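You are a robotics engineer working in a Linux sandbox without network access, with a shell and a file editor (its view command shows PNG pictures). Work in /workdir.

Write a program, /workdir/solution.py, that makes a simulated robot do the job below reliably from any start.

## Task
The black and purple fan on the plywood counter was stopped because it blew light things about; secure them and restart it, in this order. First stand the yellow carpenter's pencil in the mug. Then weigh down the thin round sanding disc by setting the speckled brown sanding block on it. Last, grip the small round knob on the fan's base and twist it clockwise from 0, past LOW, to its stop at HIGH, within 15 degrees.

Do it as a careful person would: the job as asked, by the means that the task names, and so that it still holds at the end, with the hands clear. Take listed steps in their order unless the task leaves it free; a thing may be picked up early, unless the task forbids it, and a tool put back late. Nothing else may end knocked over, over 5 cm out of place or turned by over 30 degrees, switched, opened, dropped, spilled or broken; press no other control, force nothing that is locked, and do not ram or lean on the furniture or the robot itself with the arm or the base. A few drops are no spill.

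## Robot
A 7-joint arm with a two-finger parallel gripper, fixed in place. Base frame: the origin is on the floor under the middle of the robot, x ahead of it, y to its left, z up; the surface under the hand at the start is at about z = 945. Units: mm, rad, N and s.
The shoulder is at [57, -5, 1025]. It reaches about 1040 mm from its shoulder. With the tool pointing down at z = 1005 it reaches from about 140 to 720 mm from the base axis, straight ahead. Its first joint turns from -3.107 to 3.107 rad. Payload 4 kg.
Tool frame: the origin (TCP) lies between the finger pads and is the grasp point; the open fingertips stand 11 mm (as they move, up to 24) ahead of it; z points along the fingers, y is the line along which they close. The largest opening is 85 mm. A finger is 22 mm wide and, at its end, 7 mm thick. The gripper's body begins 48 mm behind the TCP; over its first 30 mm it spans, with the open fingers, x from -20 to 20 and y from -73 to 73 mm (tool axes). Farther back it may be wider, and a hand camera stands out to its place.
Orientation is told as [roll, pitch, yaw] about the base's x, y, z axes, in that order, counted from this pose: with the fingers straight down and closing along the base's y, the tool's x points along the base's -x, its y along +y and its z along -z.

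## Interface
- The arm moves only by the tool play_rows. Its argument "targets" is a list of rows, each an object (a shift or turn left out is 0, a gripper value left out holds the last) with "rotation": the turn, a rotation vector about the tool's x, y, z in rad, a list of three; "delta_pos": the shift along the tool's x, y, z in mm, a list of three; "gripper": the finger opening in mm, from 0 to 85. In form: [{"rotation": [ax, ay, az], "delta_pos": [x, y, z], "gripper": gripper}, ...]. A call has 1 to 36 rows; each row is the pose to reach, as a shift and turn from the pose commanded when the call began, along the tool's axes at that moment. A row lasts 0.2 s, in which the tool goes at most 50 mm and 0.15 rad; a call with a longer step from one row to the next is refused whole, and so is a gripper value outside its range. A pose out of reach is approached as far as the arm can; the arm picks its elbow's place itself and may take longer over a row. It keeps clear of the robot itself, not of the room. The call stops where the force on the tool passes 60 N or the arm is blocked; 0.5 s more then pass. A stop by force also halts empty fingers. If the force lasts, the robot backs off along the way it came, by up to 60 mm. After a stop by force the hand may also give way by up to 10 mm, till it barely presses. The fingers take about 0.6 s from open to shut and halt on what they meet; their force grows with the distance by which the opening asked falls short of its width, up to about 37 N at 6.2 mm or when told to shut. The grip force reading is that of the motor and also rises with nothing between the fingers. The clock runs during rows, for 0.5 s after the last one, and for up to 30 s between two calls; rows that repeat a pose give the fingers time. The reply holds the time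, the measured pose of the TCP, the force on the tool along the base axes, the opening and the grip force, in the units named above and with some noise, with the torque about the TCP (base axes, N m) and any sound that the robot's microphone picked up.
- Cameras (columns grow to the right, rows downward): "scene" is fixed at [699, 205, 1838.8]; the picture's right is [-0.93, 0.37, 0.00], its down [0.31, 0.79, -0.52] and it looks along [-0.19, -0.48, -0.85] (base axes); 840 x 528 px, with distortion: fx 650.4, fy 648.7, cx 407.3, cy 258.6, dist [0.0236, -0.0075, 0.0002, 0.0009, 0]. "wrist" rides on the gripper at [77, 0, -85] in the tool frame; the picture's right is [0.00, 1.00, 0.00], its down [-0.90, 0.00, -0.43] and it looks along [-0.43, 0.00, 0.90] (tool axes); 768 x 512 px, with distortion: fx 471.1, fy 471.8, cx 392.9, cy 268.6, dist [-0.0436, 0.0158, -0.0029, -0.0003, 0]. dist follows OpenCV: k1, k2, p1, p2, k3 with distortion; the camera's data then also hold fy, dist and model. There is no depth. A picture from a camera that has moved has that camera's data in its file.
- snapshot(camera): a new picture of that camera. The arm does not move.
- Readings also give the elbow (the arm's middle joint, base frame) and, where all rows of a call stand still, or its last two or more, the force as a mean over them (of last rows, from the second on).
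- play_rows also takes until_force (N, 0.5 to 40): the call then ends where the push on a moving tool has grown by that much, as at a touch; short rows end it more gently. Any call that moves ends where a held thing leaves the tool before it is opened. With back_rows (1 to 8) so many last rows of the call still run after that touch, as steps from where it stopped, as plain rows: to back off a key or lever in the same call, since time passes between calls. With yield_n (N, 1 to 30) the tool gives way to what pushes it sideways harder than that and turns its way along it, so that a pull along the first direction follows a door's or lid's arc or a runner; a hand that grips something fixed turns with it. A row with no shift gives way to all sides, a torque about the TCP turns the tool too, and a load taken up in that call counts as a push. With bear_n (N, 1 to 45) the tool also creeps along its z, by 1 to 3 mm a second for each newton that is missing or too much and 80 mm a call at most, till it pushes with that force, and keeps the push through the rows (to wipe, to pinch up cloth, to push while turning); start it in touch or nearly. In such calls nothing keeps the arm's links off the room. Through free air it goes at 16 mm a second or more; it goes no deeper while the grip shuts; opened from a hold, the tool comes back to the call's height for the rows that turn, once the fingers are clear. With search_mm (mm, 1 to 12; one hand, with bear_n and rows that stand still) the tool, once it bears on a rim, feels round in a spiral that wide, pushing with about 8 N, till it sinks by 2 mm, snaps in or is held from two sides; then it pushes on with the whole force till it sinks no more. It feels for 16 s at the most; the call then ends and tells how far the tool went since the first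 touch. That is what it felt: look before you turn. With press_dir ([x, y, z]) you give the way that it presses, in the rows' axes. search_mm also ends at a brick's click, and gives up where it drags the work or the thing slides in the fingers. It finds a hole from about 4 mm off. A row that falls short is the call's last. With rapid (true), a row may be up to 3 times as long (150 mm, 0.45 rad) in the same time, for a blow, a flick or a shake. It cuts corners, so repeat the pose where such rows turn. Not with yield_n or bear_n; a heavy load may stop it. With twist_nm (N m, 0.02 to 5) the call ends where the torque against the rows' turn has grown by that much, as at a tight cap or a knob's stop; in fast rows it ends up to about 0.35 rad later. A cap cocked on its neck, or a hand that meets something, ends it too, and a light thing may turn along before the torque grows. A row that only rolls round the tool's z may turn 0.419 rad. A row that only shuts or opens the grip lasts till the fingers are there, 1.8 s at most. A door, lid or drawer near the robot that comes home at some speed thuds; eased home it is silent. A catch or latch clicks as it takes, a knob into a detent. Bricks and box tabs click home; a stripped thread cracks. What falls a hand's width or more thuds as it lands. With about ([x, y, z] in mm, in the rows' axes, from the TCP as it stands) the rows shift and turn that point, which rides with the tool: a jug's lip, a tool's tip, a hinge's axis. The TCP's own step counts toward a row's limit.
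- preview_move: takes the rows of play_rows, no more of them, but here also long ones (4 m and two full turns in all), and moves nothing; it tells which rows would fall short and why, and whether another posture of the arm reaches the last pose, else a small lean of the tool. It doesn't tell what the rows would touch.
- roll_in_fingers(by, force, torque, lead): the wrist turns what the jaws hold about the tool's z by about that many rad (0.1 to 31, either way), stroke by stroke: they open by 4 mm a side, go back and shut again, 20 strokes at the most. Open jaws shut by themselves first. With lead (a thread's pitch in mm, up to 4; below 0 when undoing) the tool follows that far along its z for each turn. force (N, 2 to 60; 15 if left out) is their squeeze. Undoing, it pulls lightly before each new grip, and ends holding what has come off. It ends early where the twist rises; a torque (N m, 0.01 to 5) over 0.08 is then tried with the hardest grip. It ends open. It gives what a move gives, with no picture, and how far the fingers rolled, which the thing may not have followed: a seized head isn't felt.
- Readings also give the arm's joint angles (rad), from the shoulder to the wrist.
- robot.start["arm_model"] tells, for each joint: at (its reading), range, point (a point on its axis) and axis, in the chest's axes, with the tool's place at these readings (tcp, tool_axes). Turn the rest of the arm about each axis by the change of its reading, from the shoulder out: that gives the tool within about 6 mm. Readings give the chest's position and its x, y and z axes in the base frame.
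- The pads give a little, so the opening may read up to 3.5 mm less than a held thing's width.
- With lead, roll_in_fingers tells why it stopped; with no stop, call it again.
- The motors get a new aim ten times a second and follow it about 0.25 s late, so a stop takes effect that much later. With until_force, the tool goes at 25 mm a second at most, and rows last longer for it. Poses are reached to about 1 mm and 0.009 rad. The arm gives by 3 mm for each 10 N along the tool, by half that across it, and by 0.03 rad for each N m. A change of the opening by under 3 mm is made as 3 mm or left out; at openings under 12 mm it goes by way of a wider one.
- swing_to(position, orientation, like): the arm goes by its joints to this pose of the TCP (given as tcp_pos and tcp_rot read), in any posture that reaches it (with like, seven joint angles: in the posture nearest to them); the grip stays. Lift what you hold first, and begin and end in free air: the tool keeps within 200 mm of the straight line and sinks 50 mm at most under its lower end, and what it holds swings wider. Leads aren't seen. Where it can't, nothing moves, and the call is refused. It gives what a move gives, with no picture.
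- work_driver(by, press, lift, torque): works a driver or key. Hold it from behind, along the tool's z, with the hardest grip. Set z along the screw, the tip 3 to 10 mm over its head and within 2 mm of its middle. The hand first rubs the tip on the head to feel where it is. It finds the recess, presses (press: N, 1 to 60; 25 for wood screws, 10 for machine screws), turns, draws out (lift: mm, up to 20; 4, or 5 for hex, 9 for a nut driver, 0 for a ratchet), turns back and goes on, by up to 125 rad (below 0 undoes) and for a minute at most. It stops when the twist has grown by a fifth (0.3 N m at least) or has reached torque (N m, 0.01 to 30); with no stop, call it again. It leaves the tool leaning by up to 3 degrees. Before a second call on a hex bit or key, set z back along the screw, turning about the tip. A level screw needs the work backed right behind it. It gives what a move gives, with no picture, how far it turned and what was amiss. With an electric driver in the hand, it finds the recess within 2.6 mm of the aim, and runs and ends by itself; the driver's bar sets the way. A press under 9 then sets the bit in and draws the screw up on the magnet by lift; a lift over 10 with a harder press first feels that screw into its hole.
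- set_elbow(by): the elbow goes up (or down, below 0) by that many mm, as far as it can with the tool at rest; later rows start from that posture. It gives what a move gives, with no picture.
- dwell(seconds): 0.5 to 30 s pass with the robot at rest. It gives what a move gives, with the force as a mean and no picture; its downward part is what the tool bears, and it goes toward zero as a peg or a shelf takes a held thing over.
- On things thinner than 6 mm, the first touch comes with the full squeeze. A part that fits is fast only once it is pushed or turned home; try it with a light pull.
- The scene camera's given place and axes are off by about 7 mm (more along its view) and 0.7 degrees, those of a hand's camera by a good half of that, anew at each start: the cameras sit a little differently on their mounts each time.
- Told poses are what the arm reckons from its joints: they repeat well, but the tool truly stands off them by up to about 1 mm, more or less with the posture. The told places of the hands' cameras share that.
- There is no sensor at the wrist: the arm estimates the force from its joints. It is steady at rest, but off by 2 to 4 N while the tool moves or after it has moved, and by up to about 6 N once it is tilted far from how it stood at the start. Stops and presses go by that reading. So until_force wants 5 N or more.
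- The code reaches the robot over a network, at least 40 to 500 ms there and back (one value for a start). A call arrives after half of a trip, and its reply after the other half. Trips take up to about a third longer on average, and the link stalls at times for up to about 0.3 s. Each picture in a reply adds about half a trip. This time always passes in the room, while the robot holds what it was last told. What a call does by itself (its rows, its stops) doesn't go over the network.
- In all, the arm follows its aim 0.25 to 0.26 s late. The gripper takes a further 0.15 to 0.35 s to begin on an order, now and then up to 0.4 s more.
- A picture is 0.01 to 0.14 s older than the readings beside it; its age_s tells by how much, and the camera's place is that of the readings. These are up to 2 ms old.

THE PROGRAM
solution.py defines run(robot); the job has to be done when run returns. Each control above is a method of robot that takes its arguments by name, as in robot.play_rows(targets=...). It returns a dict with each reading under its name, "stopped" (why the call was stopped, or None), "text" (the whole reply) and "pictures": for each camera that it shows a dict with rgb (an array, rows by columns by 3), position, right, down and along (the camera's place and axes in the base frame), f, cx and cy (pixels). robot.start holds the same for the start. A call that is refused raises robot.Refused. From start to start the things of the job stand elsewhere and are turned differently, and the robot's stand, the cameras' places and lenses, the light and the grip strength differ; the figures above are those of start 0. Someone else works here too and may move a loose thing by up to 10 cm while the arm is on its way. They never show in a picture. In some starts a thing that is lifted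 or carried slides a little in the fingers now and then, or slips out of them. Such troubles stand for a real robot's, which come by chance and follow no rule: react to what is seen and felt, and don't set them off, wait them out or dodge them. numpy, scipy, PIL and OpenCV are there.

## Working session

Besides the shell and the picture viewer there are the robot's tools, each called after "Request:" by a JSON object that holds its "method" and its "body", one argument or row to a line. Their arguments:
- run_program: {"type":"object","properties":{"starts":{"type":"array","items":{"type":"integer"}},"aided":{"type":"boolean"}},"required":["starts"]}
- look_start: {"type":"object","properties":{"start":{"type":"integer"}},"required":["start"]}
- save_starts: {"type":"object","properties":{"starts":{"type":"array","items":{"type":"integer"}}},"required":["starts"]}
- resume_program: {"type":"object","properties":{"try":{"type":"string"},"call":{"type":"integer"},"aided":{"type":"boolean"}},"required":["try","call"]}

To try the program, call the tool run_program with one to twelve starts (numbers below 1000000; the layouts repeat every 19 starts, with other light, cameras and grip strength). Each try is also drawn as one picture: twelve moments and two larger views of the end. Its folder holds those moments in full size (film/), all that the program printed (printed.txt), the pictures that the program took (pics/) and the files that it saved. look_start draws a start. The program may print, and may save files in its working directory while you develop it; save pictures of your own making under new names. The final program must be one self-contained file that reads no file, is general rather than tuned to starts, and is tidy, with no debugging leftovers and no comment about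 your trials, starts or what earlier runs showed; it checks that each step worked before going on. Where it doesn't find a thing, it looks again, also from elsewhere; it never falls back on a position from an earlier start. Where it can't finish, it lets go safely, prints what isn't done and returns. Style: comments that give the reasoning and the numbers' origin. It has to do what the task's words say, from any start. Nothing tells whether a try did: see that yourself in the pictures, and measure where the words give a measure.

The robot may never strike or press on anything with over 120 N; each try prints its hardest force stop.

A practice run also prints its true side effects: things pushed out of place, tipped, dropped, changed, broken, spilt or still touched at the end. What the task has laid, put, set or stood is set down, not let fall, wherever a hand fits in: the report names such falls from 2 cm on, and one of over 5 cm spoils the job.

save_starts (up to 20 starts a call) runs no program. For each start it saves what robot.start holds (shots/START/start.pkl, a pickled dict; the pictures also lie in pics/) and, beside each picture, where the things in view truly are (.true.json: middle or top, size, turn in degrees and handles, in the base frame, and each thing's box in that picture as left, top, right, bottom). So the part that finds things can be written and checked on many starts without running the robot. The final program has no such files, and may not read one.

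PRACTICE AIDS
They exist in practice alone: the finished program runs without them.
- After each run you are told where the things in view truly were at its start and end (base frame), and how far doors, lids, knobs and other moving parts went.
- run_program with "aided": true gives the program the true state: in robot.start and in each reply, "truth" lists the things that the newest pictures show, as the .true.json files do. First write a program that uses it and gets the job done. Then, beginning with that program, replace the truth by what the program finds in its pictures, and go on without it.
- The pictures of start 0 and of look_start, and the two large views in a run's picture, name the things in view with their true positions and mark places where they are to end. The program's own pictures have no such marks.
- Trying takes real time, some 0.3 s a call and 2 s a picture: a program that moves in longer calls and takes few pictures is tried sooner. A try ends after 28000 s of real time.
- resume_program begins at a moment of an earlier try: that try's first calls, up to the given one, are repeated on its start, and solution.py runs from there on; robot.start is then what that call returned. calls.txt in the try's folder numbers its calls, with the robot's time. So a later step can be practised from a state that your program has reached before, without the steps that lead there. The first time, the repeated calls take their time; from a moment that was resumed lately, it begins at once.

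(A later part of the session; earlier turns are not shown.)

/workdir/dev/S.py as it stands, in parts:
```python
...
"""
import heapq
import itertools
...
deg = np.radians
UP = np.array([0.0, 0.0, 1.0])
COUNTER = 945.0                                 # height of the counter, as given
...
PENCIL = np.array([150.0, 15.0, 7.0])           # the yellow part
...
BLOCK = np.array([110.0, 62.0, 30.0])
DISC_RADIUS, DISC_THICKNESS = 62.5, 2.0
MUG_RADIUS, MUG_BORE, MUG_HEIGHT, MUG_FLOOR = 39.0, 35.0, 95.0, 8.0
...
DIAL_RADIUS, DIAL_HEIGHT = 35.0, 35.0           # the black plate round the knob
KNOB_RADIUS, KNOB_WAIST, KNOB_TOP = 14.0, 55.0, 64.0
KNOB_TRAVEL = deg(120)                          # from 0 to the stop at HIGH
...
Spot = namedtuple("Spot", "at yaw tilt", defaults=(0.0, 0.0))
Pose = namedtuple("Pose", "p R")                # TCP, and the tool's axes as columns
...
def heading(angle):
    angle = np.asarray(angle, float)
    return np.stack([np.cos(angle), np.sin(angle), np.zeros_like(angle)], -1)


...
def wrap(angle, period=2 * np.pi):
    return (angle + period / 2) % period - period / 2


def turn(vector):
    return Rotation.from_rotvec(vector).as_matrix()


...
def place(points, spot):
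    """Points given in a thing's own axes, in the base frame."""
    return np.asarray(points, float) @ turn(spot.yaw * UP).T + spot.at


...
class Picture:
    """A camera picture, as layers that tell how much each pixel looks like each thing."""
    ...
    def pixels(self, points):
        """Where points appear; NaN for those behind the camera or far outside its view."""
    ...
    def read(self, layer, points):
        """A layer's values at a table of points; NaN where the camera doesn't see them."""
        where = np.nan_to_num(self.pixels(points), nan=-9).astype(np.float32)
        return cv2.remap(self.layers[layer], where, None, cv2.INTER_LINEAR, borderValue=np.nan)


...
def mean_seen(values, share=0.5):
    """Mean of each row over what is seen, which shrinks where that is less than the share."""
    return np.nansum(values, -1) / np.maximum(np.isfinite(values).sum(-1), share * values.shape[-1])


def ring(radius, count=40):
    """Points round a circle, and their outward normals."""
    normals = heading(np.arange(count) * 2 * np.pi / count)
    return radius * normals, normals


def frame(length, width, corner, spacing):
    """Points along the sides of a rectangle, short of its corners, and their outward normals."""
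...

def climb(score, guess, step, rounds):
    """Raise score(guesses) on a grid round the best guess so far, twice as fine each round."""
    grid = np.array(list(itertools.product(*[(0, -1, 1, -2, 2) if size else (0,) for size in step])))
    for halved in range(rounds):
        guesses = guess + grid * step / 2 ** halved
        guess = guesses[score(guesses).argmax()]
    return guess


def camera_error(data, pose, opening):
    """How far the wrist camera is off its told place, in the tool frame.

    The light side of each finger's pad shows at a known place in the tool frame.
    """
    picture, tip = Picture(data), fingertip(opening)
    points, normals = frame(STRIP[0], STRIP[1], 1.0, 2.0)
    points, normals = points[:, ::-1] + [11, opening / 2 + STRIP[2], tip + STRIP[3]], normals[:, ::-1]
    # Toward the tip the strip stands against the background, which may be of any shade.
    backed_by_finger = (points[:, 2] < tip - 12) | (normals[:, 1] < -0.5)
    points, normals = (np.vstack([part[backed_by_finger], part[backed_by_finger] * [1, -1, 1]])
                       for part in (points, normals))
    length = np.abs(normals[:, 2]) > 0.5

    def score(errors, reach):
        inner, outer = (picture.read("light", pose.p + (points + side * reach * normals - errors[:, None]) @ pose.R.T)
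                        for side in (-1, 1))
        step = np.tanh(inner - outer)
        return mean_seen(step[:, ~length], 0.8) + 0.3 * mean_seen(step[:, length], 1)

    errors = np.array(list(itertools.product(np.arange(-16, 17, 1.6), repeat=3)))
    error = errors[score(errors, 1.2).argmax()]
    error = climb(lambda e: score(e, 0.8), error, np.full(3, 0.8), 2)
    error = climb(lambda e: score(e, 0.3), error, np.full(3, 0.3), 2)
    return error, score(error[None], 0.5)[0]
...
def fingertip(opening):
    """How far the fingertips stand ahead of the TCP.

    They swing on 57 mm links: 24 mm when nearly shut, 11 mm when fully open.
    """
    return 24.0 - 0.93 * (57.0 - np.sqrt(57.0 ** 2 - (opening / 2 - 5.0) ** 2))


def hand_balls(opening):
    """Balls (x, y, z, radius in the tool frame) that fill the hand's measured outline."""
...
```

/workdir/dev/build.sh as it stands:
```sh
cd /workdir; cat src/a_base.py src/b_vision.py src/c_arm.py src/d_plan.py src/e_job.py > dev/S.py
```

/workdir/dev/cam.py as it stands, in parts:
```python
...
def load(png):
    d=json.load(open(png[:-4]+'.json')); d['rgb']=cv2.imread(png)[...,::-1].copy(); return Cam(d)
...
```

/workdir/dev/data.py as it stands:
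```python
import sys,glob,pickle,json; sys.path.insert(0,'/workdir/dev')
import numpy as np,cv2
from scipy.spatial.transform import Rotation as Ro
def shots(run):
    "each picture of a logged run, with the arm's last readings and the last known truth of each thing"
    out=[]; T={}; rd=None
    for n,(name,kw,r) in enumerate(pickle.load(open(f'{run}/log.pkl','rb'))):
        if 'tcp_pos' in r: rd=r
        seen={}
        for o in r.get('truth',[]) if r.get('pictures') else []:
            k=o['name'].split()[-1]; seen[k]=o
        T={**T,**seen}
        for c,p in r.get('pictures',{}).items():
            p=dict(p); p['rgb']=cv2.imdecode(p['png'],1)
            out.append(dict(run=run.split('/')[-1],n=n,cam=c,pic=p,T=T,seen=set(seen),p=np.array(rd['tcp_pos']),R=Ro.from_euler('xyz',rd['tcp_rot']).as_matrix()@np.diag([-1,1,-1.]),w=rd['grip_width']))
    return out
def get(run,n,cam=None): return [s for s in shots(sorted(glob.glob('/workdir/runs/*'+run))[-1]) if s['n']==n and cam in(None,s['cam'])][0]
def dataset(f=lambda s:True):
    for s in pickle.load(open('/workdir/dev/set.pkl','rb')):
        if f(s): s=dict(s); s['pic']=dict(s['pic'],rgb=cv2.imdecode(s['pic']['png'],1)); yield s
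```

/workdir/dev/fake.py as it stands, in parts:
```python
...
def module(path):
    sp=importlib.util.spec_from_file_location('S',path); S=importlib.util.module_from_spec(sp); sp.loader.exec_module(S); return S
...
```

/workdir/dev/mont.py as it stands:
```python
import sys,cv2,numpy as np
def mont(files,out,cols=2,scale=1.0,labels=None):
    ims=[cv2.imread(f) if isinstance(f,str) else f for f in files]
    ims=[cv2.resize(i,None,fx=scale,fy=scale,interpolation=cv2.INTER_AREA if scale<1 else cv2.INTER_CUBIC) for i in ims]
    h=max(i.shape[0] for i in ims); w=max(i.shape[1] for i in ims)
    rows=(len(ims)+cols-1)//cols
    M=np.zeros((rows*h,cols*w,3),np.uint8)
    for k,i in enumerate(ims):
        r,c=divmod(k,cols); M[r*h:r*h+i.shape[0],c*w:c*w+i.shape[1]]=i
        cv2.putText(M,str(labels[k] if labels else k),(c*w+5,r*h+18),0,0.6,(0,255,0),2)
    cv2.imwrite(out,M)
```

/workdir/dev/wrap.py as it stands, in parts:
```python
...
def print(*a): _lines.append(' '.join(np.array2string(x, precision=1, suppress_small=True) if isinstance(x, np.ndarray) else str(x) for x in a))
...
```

View /workdir/dev/m1.png

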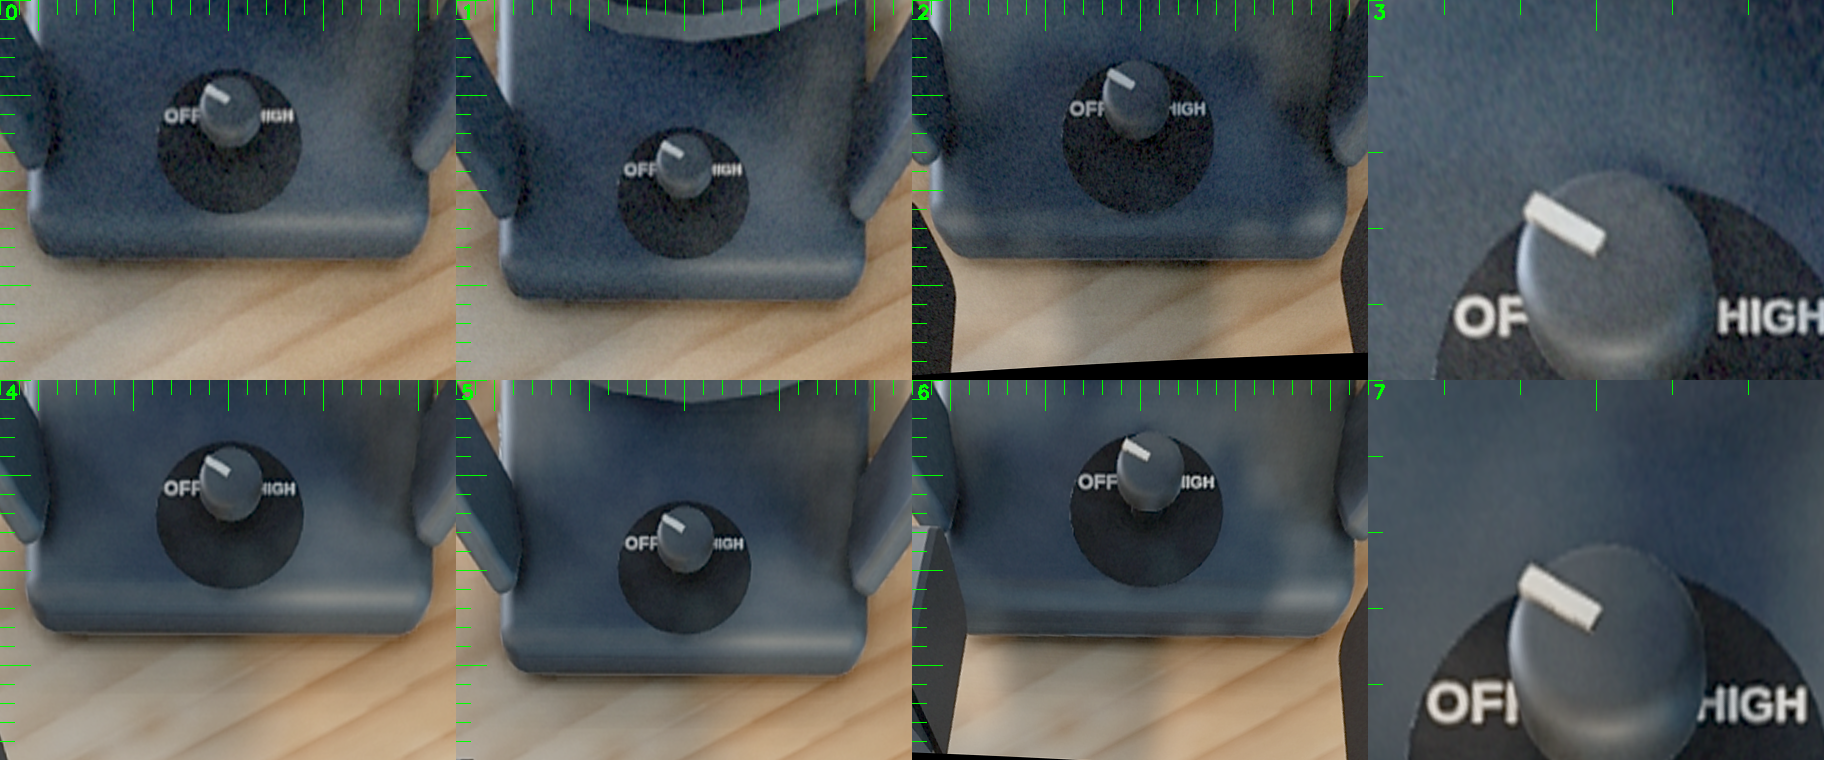

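```bash
cd /workdir && python3 - <<'E'
p='src/a_base.py'; s=open(p).read()
s=s.replace("KNOB_RADIUS, KNOB_WAIST, KNOB_TOP = 14.0, 55.0, 64.0","KNOB_WAIST, KNOB_TOP = 54.0, 57.0\nFAN_BASE, FAN_MIDDLE = np.array([196.0, 194.0, 30.0]), 62.0\nFAN_HUB = np.array([20.0, 0.0, 275.0])")
open(p,'w').write(s)
p='src/b_vision.py'; s=open(p).read()
s=s.replace('''def camera_error(''','''def spread(points, guesses, origin=COUNTER):
    """Points in a thing's own axes, for each guess (x, y, yaw) of where it is."""
    x, y, yaw = guesses.T[..., None]
    u, v, w = np.moveaxis(points, -1, 0)
    return np.stack(np.broadcast_arrays(x + u * np.cos(yaw) - v * np.sin(yaw),
                                        y + u * np.sin(yaw) + v * np.cos(yaw), w + origin), -1)


def outline_step(picture, layer, outline, height, guesses, reach):
    """How much the layer falls across the outline of an upright thing, at each of its points."""
    points, normals = spread(outline[0], guesses), spread(outline[1], guesses * [0, 0, 1], 0)
    # The outline runs along the foot of a side that faces the camera, else along its top.
    points[..., 2] += height * (((picture.place - points) * normals).sum(-1) < 0)
    return picture.read(layer, points - reach * normals) - picture.read(layer, points + reach * normals)


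def fill(picture, layer, points, guesses):
    return mean_seen(picture.read(layer, spread(points, guesses)))


# Each of these tells how well a thing fits a picture at each guess, from 0 to about 1.
# It compares the picture at reach mm inside and outside the thing's outline.

def fit_pencil(picture, guesses, reach):
    outline = frame(*PENCIL[:2], 2, 5)
    return mean_seen(outline_step(picture, "pencil", outline, PENCIL[2], guesses, reach))


def fit_block(picture, guesses, reach):
    top = frame(*BLOCK[:2] * 0.55, 0, 8)[0] + BLOCK[2] * UP
    step = outline_step(picture, "block", frame(*BLOCK[:2], 4, 4), BLOCK[2], guesses, reach)
    return mean_seen(step) * fill(picture, "block", top, guesses)


def fit_disc(picture, guesses, reach):
    return mean_seen(outline_step(picture, "disc", ring(DISC_RADIUS), DISC_THICKNESS, guesses, reach))


def fit_mug(picture, guesses, reach):
    rim, outward = ring(MUG_BORE + 1.5)
    rim, inside = (picture.read("light", spread(rim + MUG_HEIGHT * UP - inward * outward, guesses))
                   for inward in (0, 2 + 2 * reach))
    step = outline_step(picture, "mug", ring(MUG_RADIUS), MUG_HEIGHT, guesses, reach)
    return np.sqrt(np.maximum(mean_seen(step), 0) * np.maximum(mean_seen(np.tanh(2 * (rim - inside))), 0))


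def fit_fan(picture, guesses, reach):
    points, normals = frame(*FAN_BASE[:2], 18, 8)
    step = outline_step(picture, "fan", (points + [FAN_MIDDLE, 0, 0], normals), FAN_BASE[2], guesses, reach)
    hub = ring(14, 6)[0] @ turn([0, FAN_TILT - np.pi / 2, 0]).T + FAN_HUB
    return mean_seen(step) * (1 + fill(picture, "purple", hub, guesses))


FAN_TILT = deg(27)
# For each thing: its fit, the turn after which it looks the same, a point of its own
# colour, its least fit when it is really there, and the widest useful reach.
Look = namedtuple("Look", "fit period height least reach")
LOOKS = {"pencil": Look(fit_pencil, np.pi, PENCIL[2], 0.3, 5.0),
         "block": Look(fit_block, np.pi, BLOCK[2], 0.1, 7.0),
         "disc": Look(fit_disc, 0, DISC_THICKNESS, 0.3, 7.0),
         "mug": Look(fit_mug, 0, MUG_HEIGHT, 0.2, 5.0),
         "fan": Look(fit_fan, 2 * np.pi, DIAL_HEIGHT, 0.2, 10.0)}


def find(name, picture, middle, radius, yaw=None):
    """The best fit of the named thing within the radius of the middle, with its score."""
    look = LOOKS[name]
    steps = np.arange(-radius, radius + 1, 1.4 * look.reach)
    places = np.stack(np.meshgrid(steps, steps, [0.0]), -1).reshape(-1, 3)
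    places = places[np.linalg.norm(places, axis=1) <= radius] + [*middle[:2], 0]
    places = places[np.isfinite(picture.pixels(places + (COUNTER + look.height) * UP)).all(axis=1)]
    ...


def camera_error(''')
open(p,'w').write(s)
E
cat >> src/b_vision.py <<'E'
E
sh dev/build.sh; cat > dev/bundle.py <<'E'
"true wrist camera error of each logged run, from the things' true places"
from data import *
from fake import module
from scipy.optimize import minimize
S=module('/workdir/dev/S.py')
out={}
for run in sorted({s['run'] for s in dataset(lambda s:s['run'].startswith('01') and s['n']==0)}):
    D=list(dataset(lambda s:s['run']==run and s['cam']=='wrist')); s0=D[0]
    A0=np.array([s0['pic'][k] for k in('right','down','along')]); M=A0@s0['R']; c0=(np.array(s0['pic']['position'])-s0['p'])@s0['R']
    obs=[]
    for s in D[1:]:
        P=S.Picture(s['pic']); R=P.axes.T@M; p=P.place-R@c0
        if s['n'] in(5,6): e0=S.camera_error(s['pic'],S.Pose(p,R),s['w'])[0]
        hid=S.hand_balls(s['w']); hid=np.c_[hid[:,:3]@R.T+p,hid[:,3]+4]
        P=S.Picture(s['pic'],0,hid[:22+0*len(hid)] if 0 else hid); 
        for n in('pencil','disc'):
            o=s['T'][n]
            if n in s['seen'] and o['centre'][2]<950:
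                g=np.array([[*o['centre'][:2],np.radians(o['yaw'])]]); f=S.LOOKS[n].fit
                if f(P,g,9 if n=='disc' else 6.5)[0]>0.25 or (n=='pencil' and np.linalg.norm(p-o['centre'])<130): P.layers={k:P.layers[k] for k in P.layers if k in('pencil','disc')}; obs.append((P,P.place.copy(),P.axes.copy(),R,f,g,np.linalg.norm(P.place-o['centre'])))
    def cost(x,k):
        t=0
        for P,pl,ax,R,f,g,d in obs:
            P.place=pl+R@x[:3]; P.axes=ax@(R@S.turn(x[3:]/300)@R.T).T; t+=f(P,g,k*d/300)[0]
        return -t/len(obs)+1e-4*(x[3:]**2).sum()
    x=np.r_[e0,0,0,0]
    for k in(4,2,1.2): x=minimize(cost,x,args=(k,),method='Powell',options=dict(xtol=.02,ftol=1e-4)).x
    out[run]=(x,M,c0); print(run,len(obs),x[:3].round(1),np.degrees(x[3:]/300).round(2),round(cost(x,1.2),2),'finger',e0.round(1),'mount',c0.round(1))
pickle.dump(out,open('/workdir/dev/bundle.pkl','wb'))
E
time python3 dev/bundle.py
```

```text
011_start57 16 [ 8.6 -3.5 -7.5] [-0.05  0.08 -0.12] -0.64 finger [ 8.4 -2.4 -5.5] mount [ 76.5  -0.6 -83.7]
011_start58 17 [ 5.  -5.  -9.2] [ 0.38 -0.49 -0.08] -0.56 finger [ 2.9 -5.6 -7.7] mount [ 76.2  -0.3 -83.6]
011_start59 12 [ 0.  -1.1 -2.1] [-0.19 -0.33  0.22] -0.56 finger [-1.9 -0.6 -2.4] mount [ 77.1  -0.4 -83.5]
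011_start62 16 [ 0.7  1.2 -1.2] [-0.39 -0.05 -0.26] -0.66 finger [-0.7  1.5 -1.6] mount [ 77.2   0.4 -83.3]
011_start63 14 [ 5.  1. -7.] [ 0.01  0.32 -0.33] -0.61 finger [ 5.   2.  -5.9] mount [ 76.3  -0.4 -83.3]
011_start64 13 [ 2.4 -1.5  4.4] [ 0.01 -0.04 -0.17] -0.71 finger [ 0.5 -1.2  5.3] mount [ 77.1   0.4 -83.2]
011_start65 12 [ 2.8 -3.4 -3.8] [ 0.21 -0.37  0.08] -0.65 finger [-0.5 -2.5 -2.5] mount [ 76.7  -0.5 -83.4]
011_start66 15 [ 5.3  4.9 -5.1] [ 0.42  0.28 -0.33] -0.73 finger [ 4.7  5.2 -4.8] mount [ 76.8  -0.4 -83.6]
011_start67 12 [ 9.  -1.6 -7.1] [-0.06  0.14  0.08] -0.63 finger [ 6.8 -2.  -6.6] mount [ 77.2  -0.1 -83.3]
011_start68 15 [-1.8 -5.1 -4.6] [-0.08 -0.05  0.01] -0.54 finger [-1.4 -4.4 -3.1] mount [ 76.3  -0.1 -83.6]
011_start71 5 [ 1.9 -2.9 -4.7] [-0.04  0.03 -0.45] -0.68 finger [ 2.8 -3.9 -6.2] mount [ 77.    0.6 -83.7]
011_start72 15 [-0.4 -3.1 -2.8] [ 0.14  0.02 -0.4 ] -0.72 finger [-1.5 -2.   0.5] mount [ 76.7   0.  -83.7]
real	1m44.975s
user	1m43.739s
sys	0m1.472s
```

```bash
cd /workdir && python3 - <<'E'
p='src/b_vision.py'; s=open(p).read()
a=s.index('def climb('); b=s.index('def spread(')
s=s[:a]+'''def climb(fit, guess, step, reaches):
    """Improve a guess on ever finer grids round it; step scales a grid to its reach."""
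    grid = np.array(list(itertools.product(*[(-2, -1, 0, 1, 2) if size else (0,) for size in step])))
    for reach in reaches:
        guesses = guess + grid * step * reach
        scores = fit(guesses, reach)
        guess = guesses[scores >= scores.max() - 0.01 * abs(scores.max())].mean(axis=0)
    return guess


'''+s[b:]
a=s.index('def find(')
s=s[:a]+'''def find(name, picture, middle, radius, yaw=None):
    """The best fit of the named thing within the radius of the middle, with its score."""
    look = LOOKS[name]
    fit = functools.partial(look.fit, picture)
    steps = np.arange(-radius, radius + 1, 1.3 * look.reach)
    places = np.stack(np.meshgrid(steps, steps, [0.0]), -1).reshape(-1, 3)
    places = places[np.linalg.norm(places, axis=1) <= radius] + [*middle[:2], 0]
    # Only places where the thing's colour shows are worth the whole search.
    colour = np.concatenate([fill(picture, name, ring(look.core, 8)[0] + look.height * UP, part)
                             for part in np.array_split(places, len(places) // 30000 + 1)])
    places = places[np.argsort(-colour)[:look.count]]
    yaws = np.arange(0, look.period, deg(7.5)) if look.period else [0.0]
    guesses = [places + [0, 0, angle] for angle in yaws if yaw is None or abs(wrap(angle - yaw)) < 0.4]
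    scores = np.concatenate([fit(part, look.reach) for part in guesses])
    guess = np.vstack(guesses)[scores.argmax()]
    # The finest reach spans 1.5 pixels.
    finest = 1.5 * np.linalg.norm(picture.place - [*guess[:2], COUNTER]) / picture.focal[0]
    guess = climb(fit, guess, [0.5, 0.5, 0.01 * bool(look.period)], np.geomspace(look.reach, finest, 5))
    return Spot(np.array([*guess[:2], COUNTER]), guess[2]), fit(guess[None], look.reach * 0.7)[0]


'''+s[s.index('def camera_error('):]
s=s.replace('''Look = namedtuple("Look", "fit period height least reach")
LOOKS = {"pencil": Look(fit_pencil, np.pi, PENCIL[2], 0.3, 5.0),
         "block": Look(fit_block, np.pi, BLOCK[2], 0.1, 7.0),
         "disc": Look(fit_disc, 0, DISC_THICKNESS, 0.3, 7.0),
         "mug": Look(fit_mug, 0, MUG_HEIGHT, 0.2, 5.0),
         "fan": Look(fit_fan, 2 * np.pi, DIAL_HEIGHT, 0.2, 10.0)}''','''Look = namedtuple("Look", "fit period core height least reach count")
LOOKS = {"pencil": Look(fit_pencil, np.pi, 4, PENCIL[2], 0.3, 5.0, 200),
         "block": Look(fit_block, np.pi, 20, BLOCK[2], 0.1, 7.0, 300),
         "disc": Look(fit_disc, 0, 48, DISC_THICKNESS, 0.3, 7.0, 3000),
         "mug": Look(fit_mug, 0, 36, MUG_HEIGHT, 0.2, 4.0, 30000),
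         "fan": Look(fit_fan, 2 * np.pi, 25, DIAL_HEIGHT, 0.2, 10.0, 1500)}''')
a=s.index('    errors = np.array(list(itertools.product(np.arange(-16')
s=s[:a]+'''    errors = np.array(list(itertools.product(np.arange(-18, 19, 1.6), repeat=3)))
    error = climb(score, errors[score(errors, 1.2).argmax()], np.full(3, 0.8), (1.2, 0.9, 0.7, 0.5))
    return error, score(error[None], 0.7)[0]
STRIP = [37.5, 5.2, 4.0, -18.75]
'''
open(p,'w').write(s)
p='src/a_base.py'; s=open(p).read()
s=s.replace("import heapq","import functools\nimport heapq")
open(p,'w').write(s)
E
sh dev/build.sh; cat > dev/c2.py <<'E'
from data import *
from fake import module
S=module('/workdir/dev/S.py'); B=pickle.load(open('dev/bundle.pkl','rb'))
prof=[];profz=[]
for s in dataset(lambda s:s['run'] in B and s['n'] in (5,6) and s['cam']=='wrist'):
    x,M,c0=B[s['run']]; P=S.Picture(s['pic']); R=P.axes.T@M; p=P.place-R@c0
    P.place=P.place+R@x[:3]; P.axes=P.axes@(R@S.turn(x[3:]/300)@R.T).T
    t=S.fingertip(85); ys=np.arange(39,54,.05); out=[]
    for sg in(1,-1):
      for z0,z1 in((-35,-28),(-14,-8)):
        pts=np.array([[[11,sg*y,t+z] for y in ys] for z in np.linspace(z0,z1,12)]); v=np.nanmean(P.read('light',pts@R.T+p),0); d=np.gradient(v)
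        i=np.argmax(d*(ys<46.5)); j=np.argmin(d*(ys>ys[i]+2)); out+=[ys[i],ys[j]]
      zs=np.arange(-44,-30,.05); pts=np.array([[[11,sg*y,t+z] for z in zs] for y in np.linspace(out[-4]+1,out[-3]-1,6)]); v=np.nan_to_num(np.nanmean(P.read('light',pts@R.T+p),0)); out.append(zs[np.argmax(np.gradient(v)*(np.abs(zs+37.5)<4))])
    prof.append(out); print(s['run'],np.round(out,1))
print(np.median(prof,0).round(2),np.mean(prof,0).round(2))
E
python3 dev/c2.py 2>/dev/null
```

```text
011_start57 [ 43.3  48.7  43.1  48.9 -39.1  45.   50.3  44.9  50.5 -39.5]
011_start58 [ 45.1  50.5  44.9  50.5 -38.1  44.2  49.5  44.2  49.7 -38.2]
011_start59 [ 44.3  49.6  44.2  49.5 -36.3  45.4  50.9  45.4  51.  -36.3]
011_start62 [ 45.4  50.9  45.4  50.9 -36.4  44.2  49.5  44.1  49.7 -36.1]
011_start63 [ 43.8  49.1  43.6  49.  -37.8  44.6  49.9  44.7  49.9 -38.6]
011_start64 [ 45.   50.5  45.   50.6 -37.3  44.9  50.2  44.8  50.3 -37.1]
011_start65 [ 44.6  50.1  44.5  50.1 -36.9  46.5  52.1  46.5  52.2 -37.1]
011_start66 [ 44.2  49.7  44.1  49.8 -37.9  44.5  51.5  44.5  51.6 -37.5]
011_start67 [ 45.8  51.3  45.8  51.3 -36.1  45.   50.5  44.9  50.6 -36.1]
011_start68 [ 42.7  48.   42.6  52.5 -39.9  44.2  49.5  44.2  47.4 -39.7]
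011_start71 [ 45.1  50.4  45.   50.4 -36.7  41.2  47.9  41.2  48.  -37.3]
011_start72 [ 44.   49.5  44.1  49.6 -39.9  45.1  50.3  45.1  50.9 -40.1]
[ 44.47  49.9   44.37  50.27 -37.53  44.77  50.27  44.75  50.42 -37.35] [ 44.46  49.87  44.39  50.29 -37.68  44.59  50.2   44.56  50.17 -37.76]
```

```bash
cd /workdir && sed -i 's/^STRIP = .*/STRIP = [37.5, 5.45, 4.85, -18.75]/' src/b_vision.py && sh dev/build.sh && cat > dev/ev.py <<'E'
from data import *
from fake import module
import time,warnings
S=module('/workdir/dev/S.py')
def truth(s,n):
    o=s['T'].get('dial' if n=='fan' else n)
    if o is None: return None
    c=np.array([*o['centre'][:2],945.]); y=np.radians(o.get('yaw',0))
    if n=='mug': c=c-19*S.heading(y)
    if n=='fan': y=np.radians(-28+(-45 if c[0]<250 else 90 if c[1]>0 else 0))
    return S.Spot(c,y)
def error(n,f,t):
    d=(f.at-t.at)@S.turn(t.yaw*S.UP); per=S.LOOKS[n].period
    return np.array([d[0],d[1],np.degrees(S.wrap(f.yaw-t.yaw,per)) if per else 0])
def balls(p,R,w):
    h=S.hand_balls(w); return np.c_[h[:,:3]@R.T+p,h[:,3]]
E
cat > dev/e1.py <<'E'
from ev import *
rows={}
for s in dataset(lambda s:s['cam']=='scene' and s['n']==0):
    t0=time.time(); P=S.Picture(s['pic'],0,balls(s['p'],s['R'],s['w'])); line=''
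    for n in S.LOOKS:
        f,sc=S.find(n,P,np.array([57,0,0]),1000); t=truth(s,n)
        e=error(n,f,t) if t else np.full(3,np.nan); bad=not(np.hypot(*e[:2])<35 and abs(e[2])<10)
        rows.setdefault(n,[]).append([np.hypot(*e[:2]),abs(e[2]),sc,bad])
        if bad: line+=f' {n} {e.round()} {sc:.2f}'
    if line: print(s['run'],line,round(time.time()-t0,1))
for n,r in rows.items():
    r=np.array(r); g=r[r[:,3]==0]; print(n,len(g),'/',len(r),'err',np.percentile(g[:,0],[50,100]).round(1),'yaw',np.percentile(g[:,1],[50,100]).round(1),'score',np.percentile(g[:,2],[0,10,50,100]).round(2))
E
time python3 dev/e1.py
```

```text
009_start3  block [ -578. -1071.    -4.] 0.20 3.9
011_start63  pencil [ 69. 560. -16.] 0.31 mug [-622. -230.    0.] 0.24 2.9
011_start64  pencil [-70.   7.  10.] 0.07 2.7
011_start66  mug [-349. -287.    0.] 0.25 2.8
shot1  block [-15. -71.   7.] 0.23 2.7
shot3  block [ -578. -1071.    -4.] 0.20 2.7
shot5  fan [ 44. -81.  89.] 0.50 2.8
shot8  mug [546. 140.   0.] 0.26 2.9
shot13  fan [-677.   75.   27.] 0.75 2.8
shot14  pencil [-14.  45.   2.] 0.47 block [23. 37.  2.] 0.14 mug [-492.   48.    0.] 0.28 fan [-0. 43.  2.] 1.19 2.8
shot15  block [-35.  11.   2.] 0.12 fan [-18.  47.  -2.] 0.60 2.7
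shot16  mug [-481. -330.    0.] 0.29 2.8
shot17  fan [42. 12. 48.] 0.50 3.0
shot19  block [ 1. -6. 15.] 0.12 mug [383.  98.   0.] 0.29 2.9
shot20  fan [-849.  137. -154.] 0.55 2.8
shot21  mug [-24. 754.   0.] 0.29 2.8
shot22  block [-15. -56. -12.] 0.19 3.4
shot25  mug [ 92. 117.   0.] 0.21 2.7
shot26  fan [-661.   88. -152.] 0.73 2.8
shot30  mug [ 250. -623.    0.] 0.24 2.8
shot32  mug [585. -49.   0.] 0.21 2.7
shot33  fan [ 16. -34.   0.] 0.90 2.7
shot34  mug [360.  14.   0.] 0.33 2.7
shot37  fan [ 18. -12.  48.] 0.50 2.7
shot46  fan [ 12. -28.  12.] 0.76 2.7
shot48  fan [-9.  9. 10.] 0.69 2.7
shot49  block [-689.  750.   71.] 0.17 fan [ 7.  8. 11.] 0.78 2.8
shot50  pencil [-48.  12.  -1.] 0.35 block [-43.   3.   2.] 0.24 disc [38. 10.  0.] 0.94 mug [ -74. -514.    0.] 0.19 fan [ 23. -53.  -1.] 0.99 2.7
shot52  block [-821.  247.   17.] 0.18 mug [-571.  112.    0.] 0.24 3.3
shot56  mug [-502.  -38.    0.] 0.22 3.4
pencil 66 / 70 err [12.6 34.9] yaw [0.5 2.1] score [0.08 0.33 0.6  0.97]
block 60 / 70 err [11.6 28.9] yaw [1.3 9.9] score [0.11 0.14 0.19 0.38]
disc 69 / 70 err [11.  30.4] yaw [0. 0.] score [0.36 0.62 0.97 1.  ]
mug 56 / 70 err [ 9.6 21.4] yaw [0. 0.] score [0.3  0.35 0.45 0.6 ]
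fan 57 / 70 err [12.5 29. ] yaw [0.8 9.7] score [0.62 0.71 0.87 1.17]
real	3m30.856s
user	3m23.385s
sys	0m18.262s
```

```bash
cd /workdir && cat > dev/v1.py <<'E'
from ev import *
from mont import mont
n=sys.argv[1]; ims=[];lab=[]
for s in dataset(lambda s:s['cam']=='scene' and s['n']==0 and s['run'] in sys.argv[2:]):
    P=S.Picture(s['pic'],0,balls(s['p'],s['R'],s['w'])); f,sc=S.find(n,P,np.array([57,0,0]),1000); t=truth(s,n)
    im=s['pic']['rgb'][...,::-1].copy(); L=cv2.cvtColor((np.nan_to_num(P.layers[n],nan=.5)*255).astype(np.uint8),cv2.COLOR_GRAY2BGR)
    if n=='fan': L[...,2]=np.nan_to_num(P.layers['purple'])*255
    f2,sc2=S.find(n,P,t.at,45)
    for sp,col in((f,(0,0,255)),(f2,(0,255,0))):
        o={'fan':S.frame(196,194,18,8)[0]+[62,0,0],'mug':S.ring(39)[0]+[0,0,95],'block':S.frame(110,62,0,8)[0]+[0,0,30],'pencil':S.frame(150,15,0,8)[0],'disc':S.ring(62)[0]}[n]
        for uv in P.pixels(S.place(o,sp)):
            if np.isfinite(uv).all(): cv2.circle(im,tuple(uv.round().astype(int)),1,col,-1)
    ims+=[im,L]; lab+=[s['run'],f'{sc:.2f} near {sc2:.2f}']
mont(ims,'dev/m1.png',4,.57,lab)
E
python3 dev/v1.py mug 011_start63 011_start66 shot8 shot14 shot16 shot19 shot21 shot25 shot30 shot34; cp dev/m1.png dev/m2.png; python3 dev/v1.py fan shot5 shot13 shot17 shot20 shot26 shot37 shot46 shot48 shot49 shot15
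```

```text
(no output)
```

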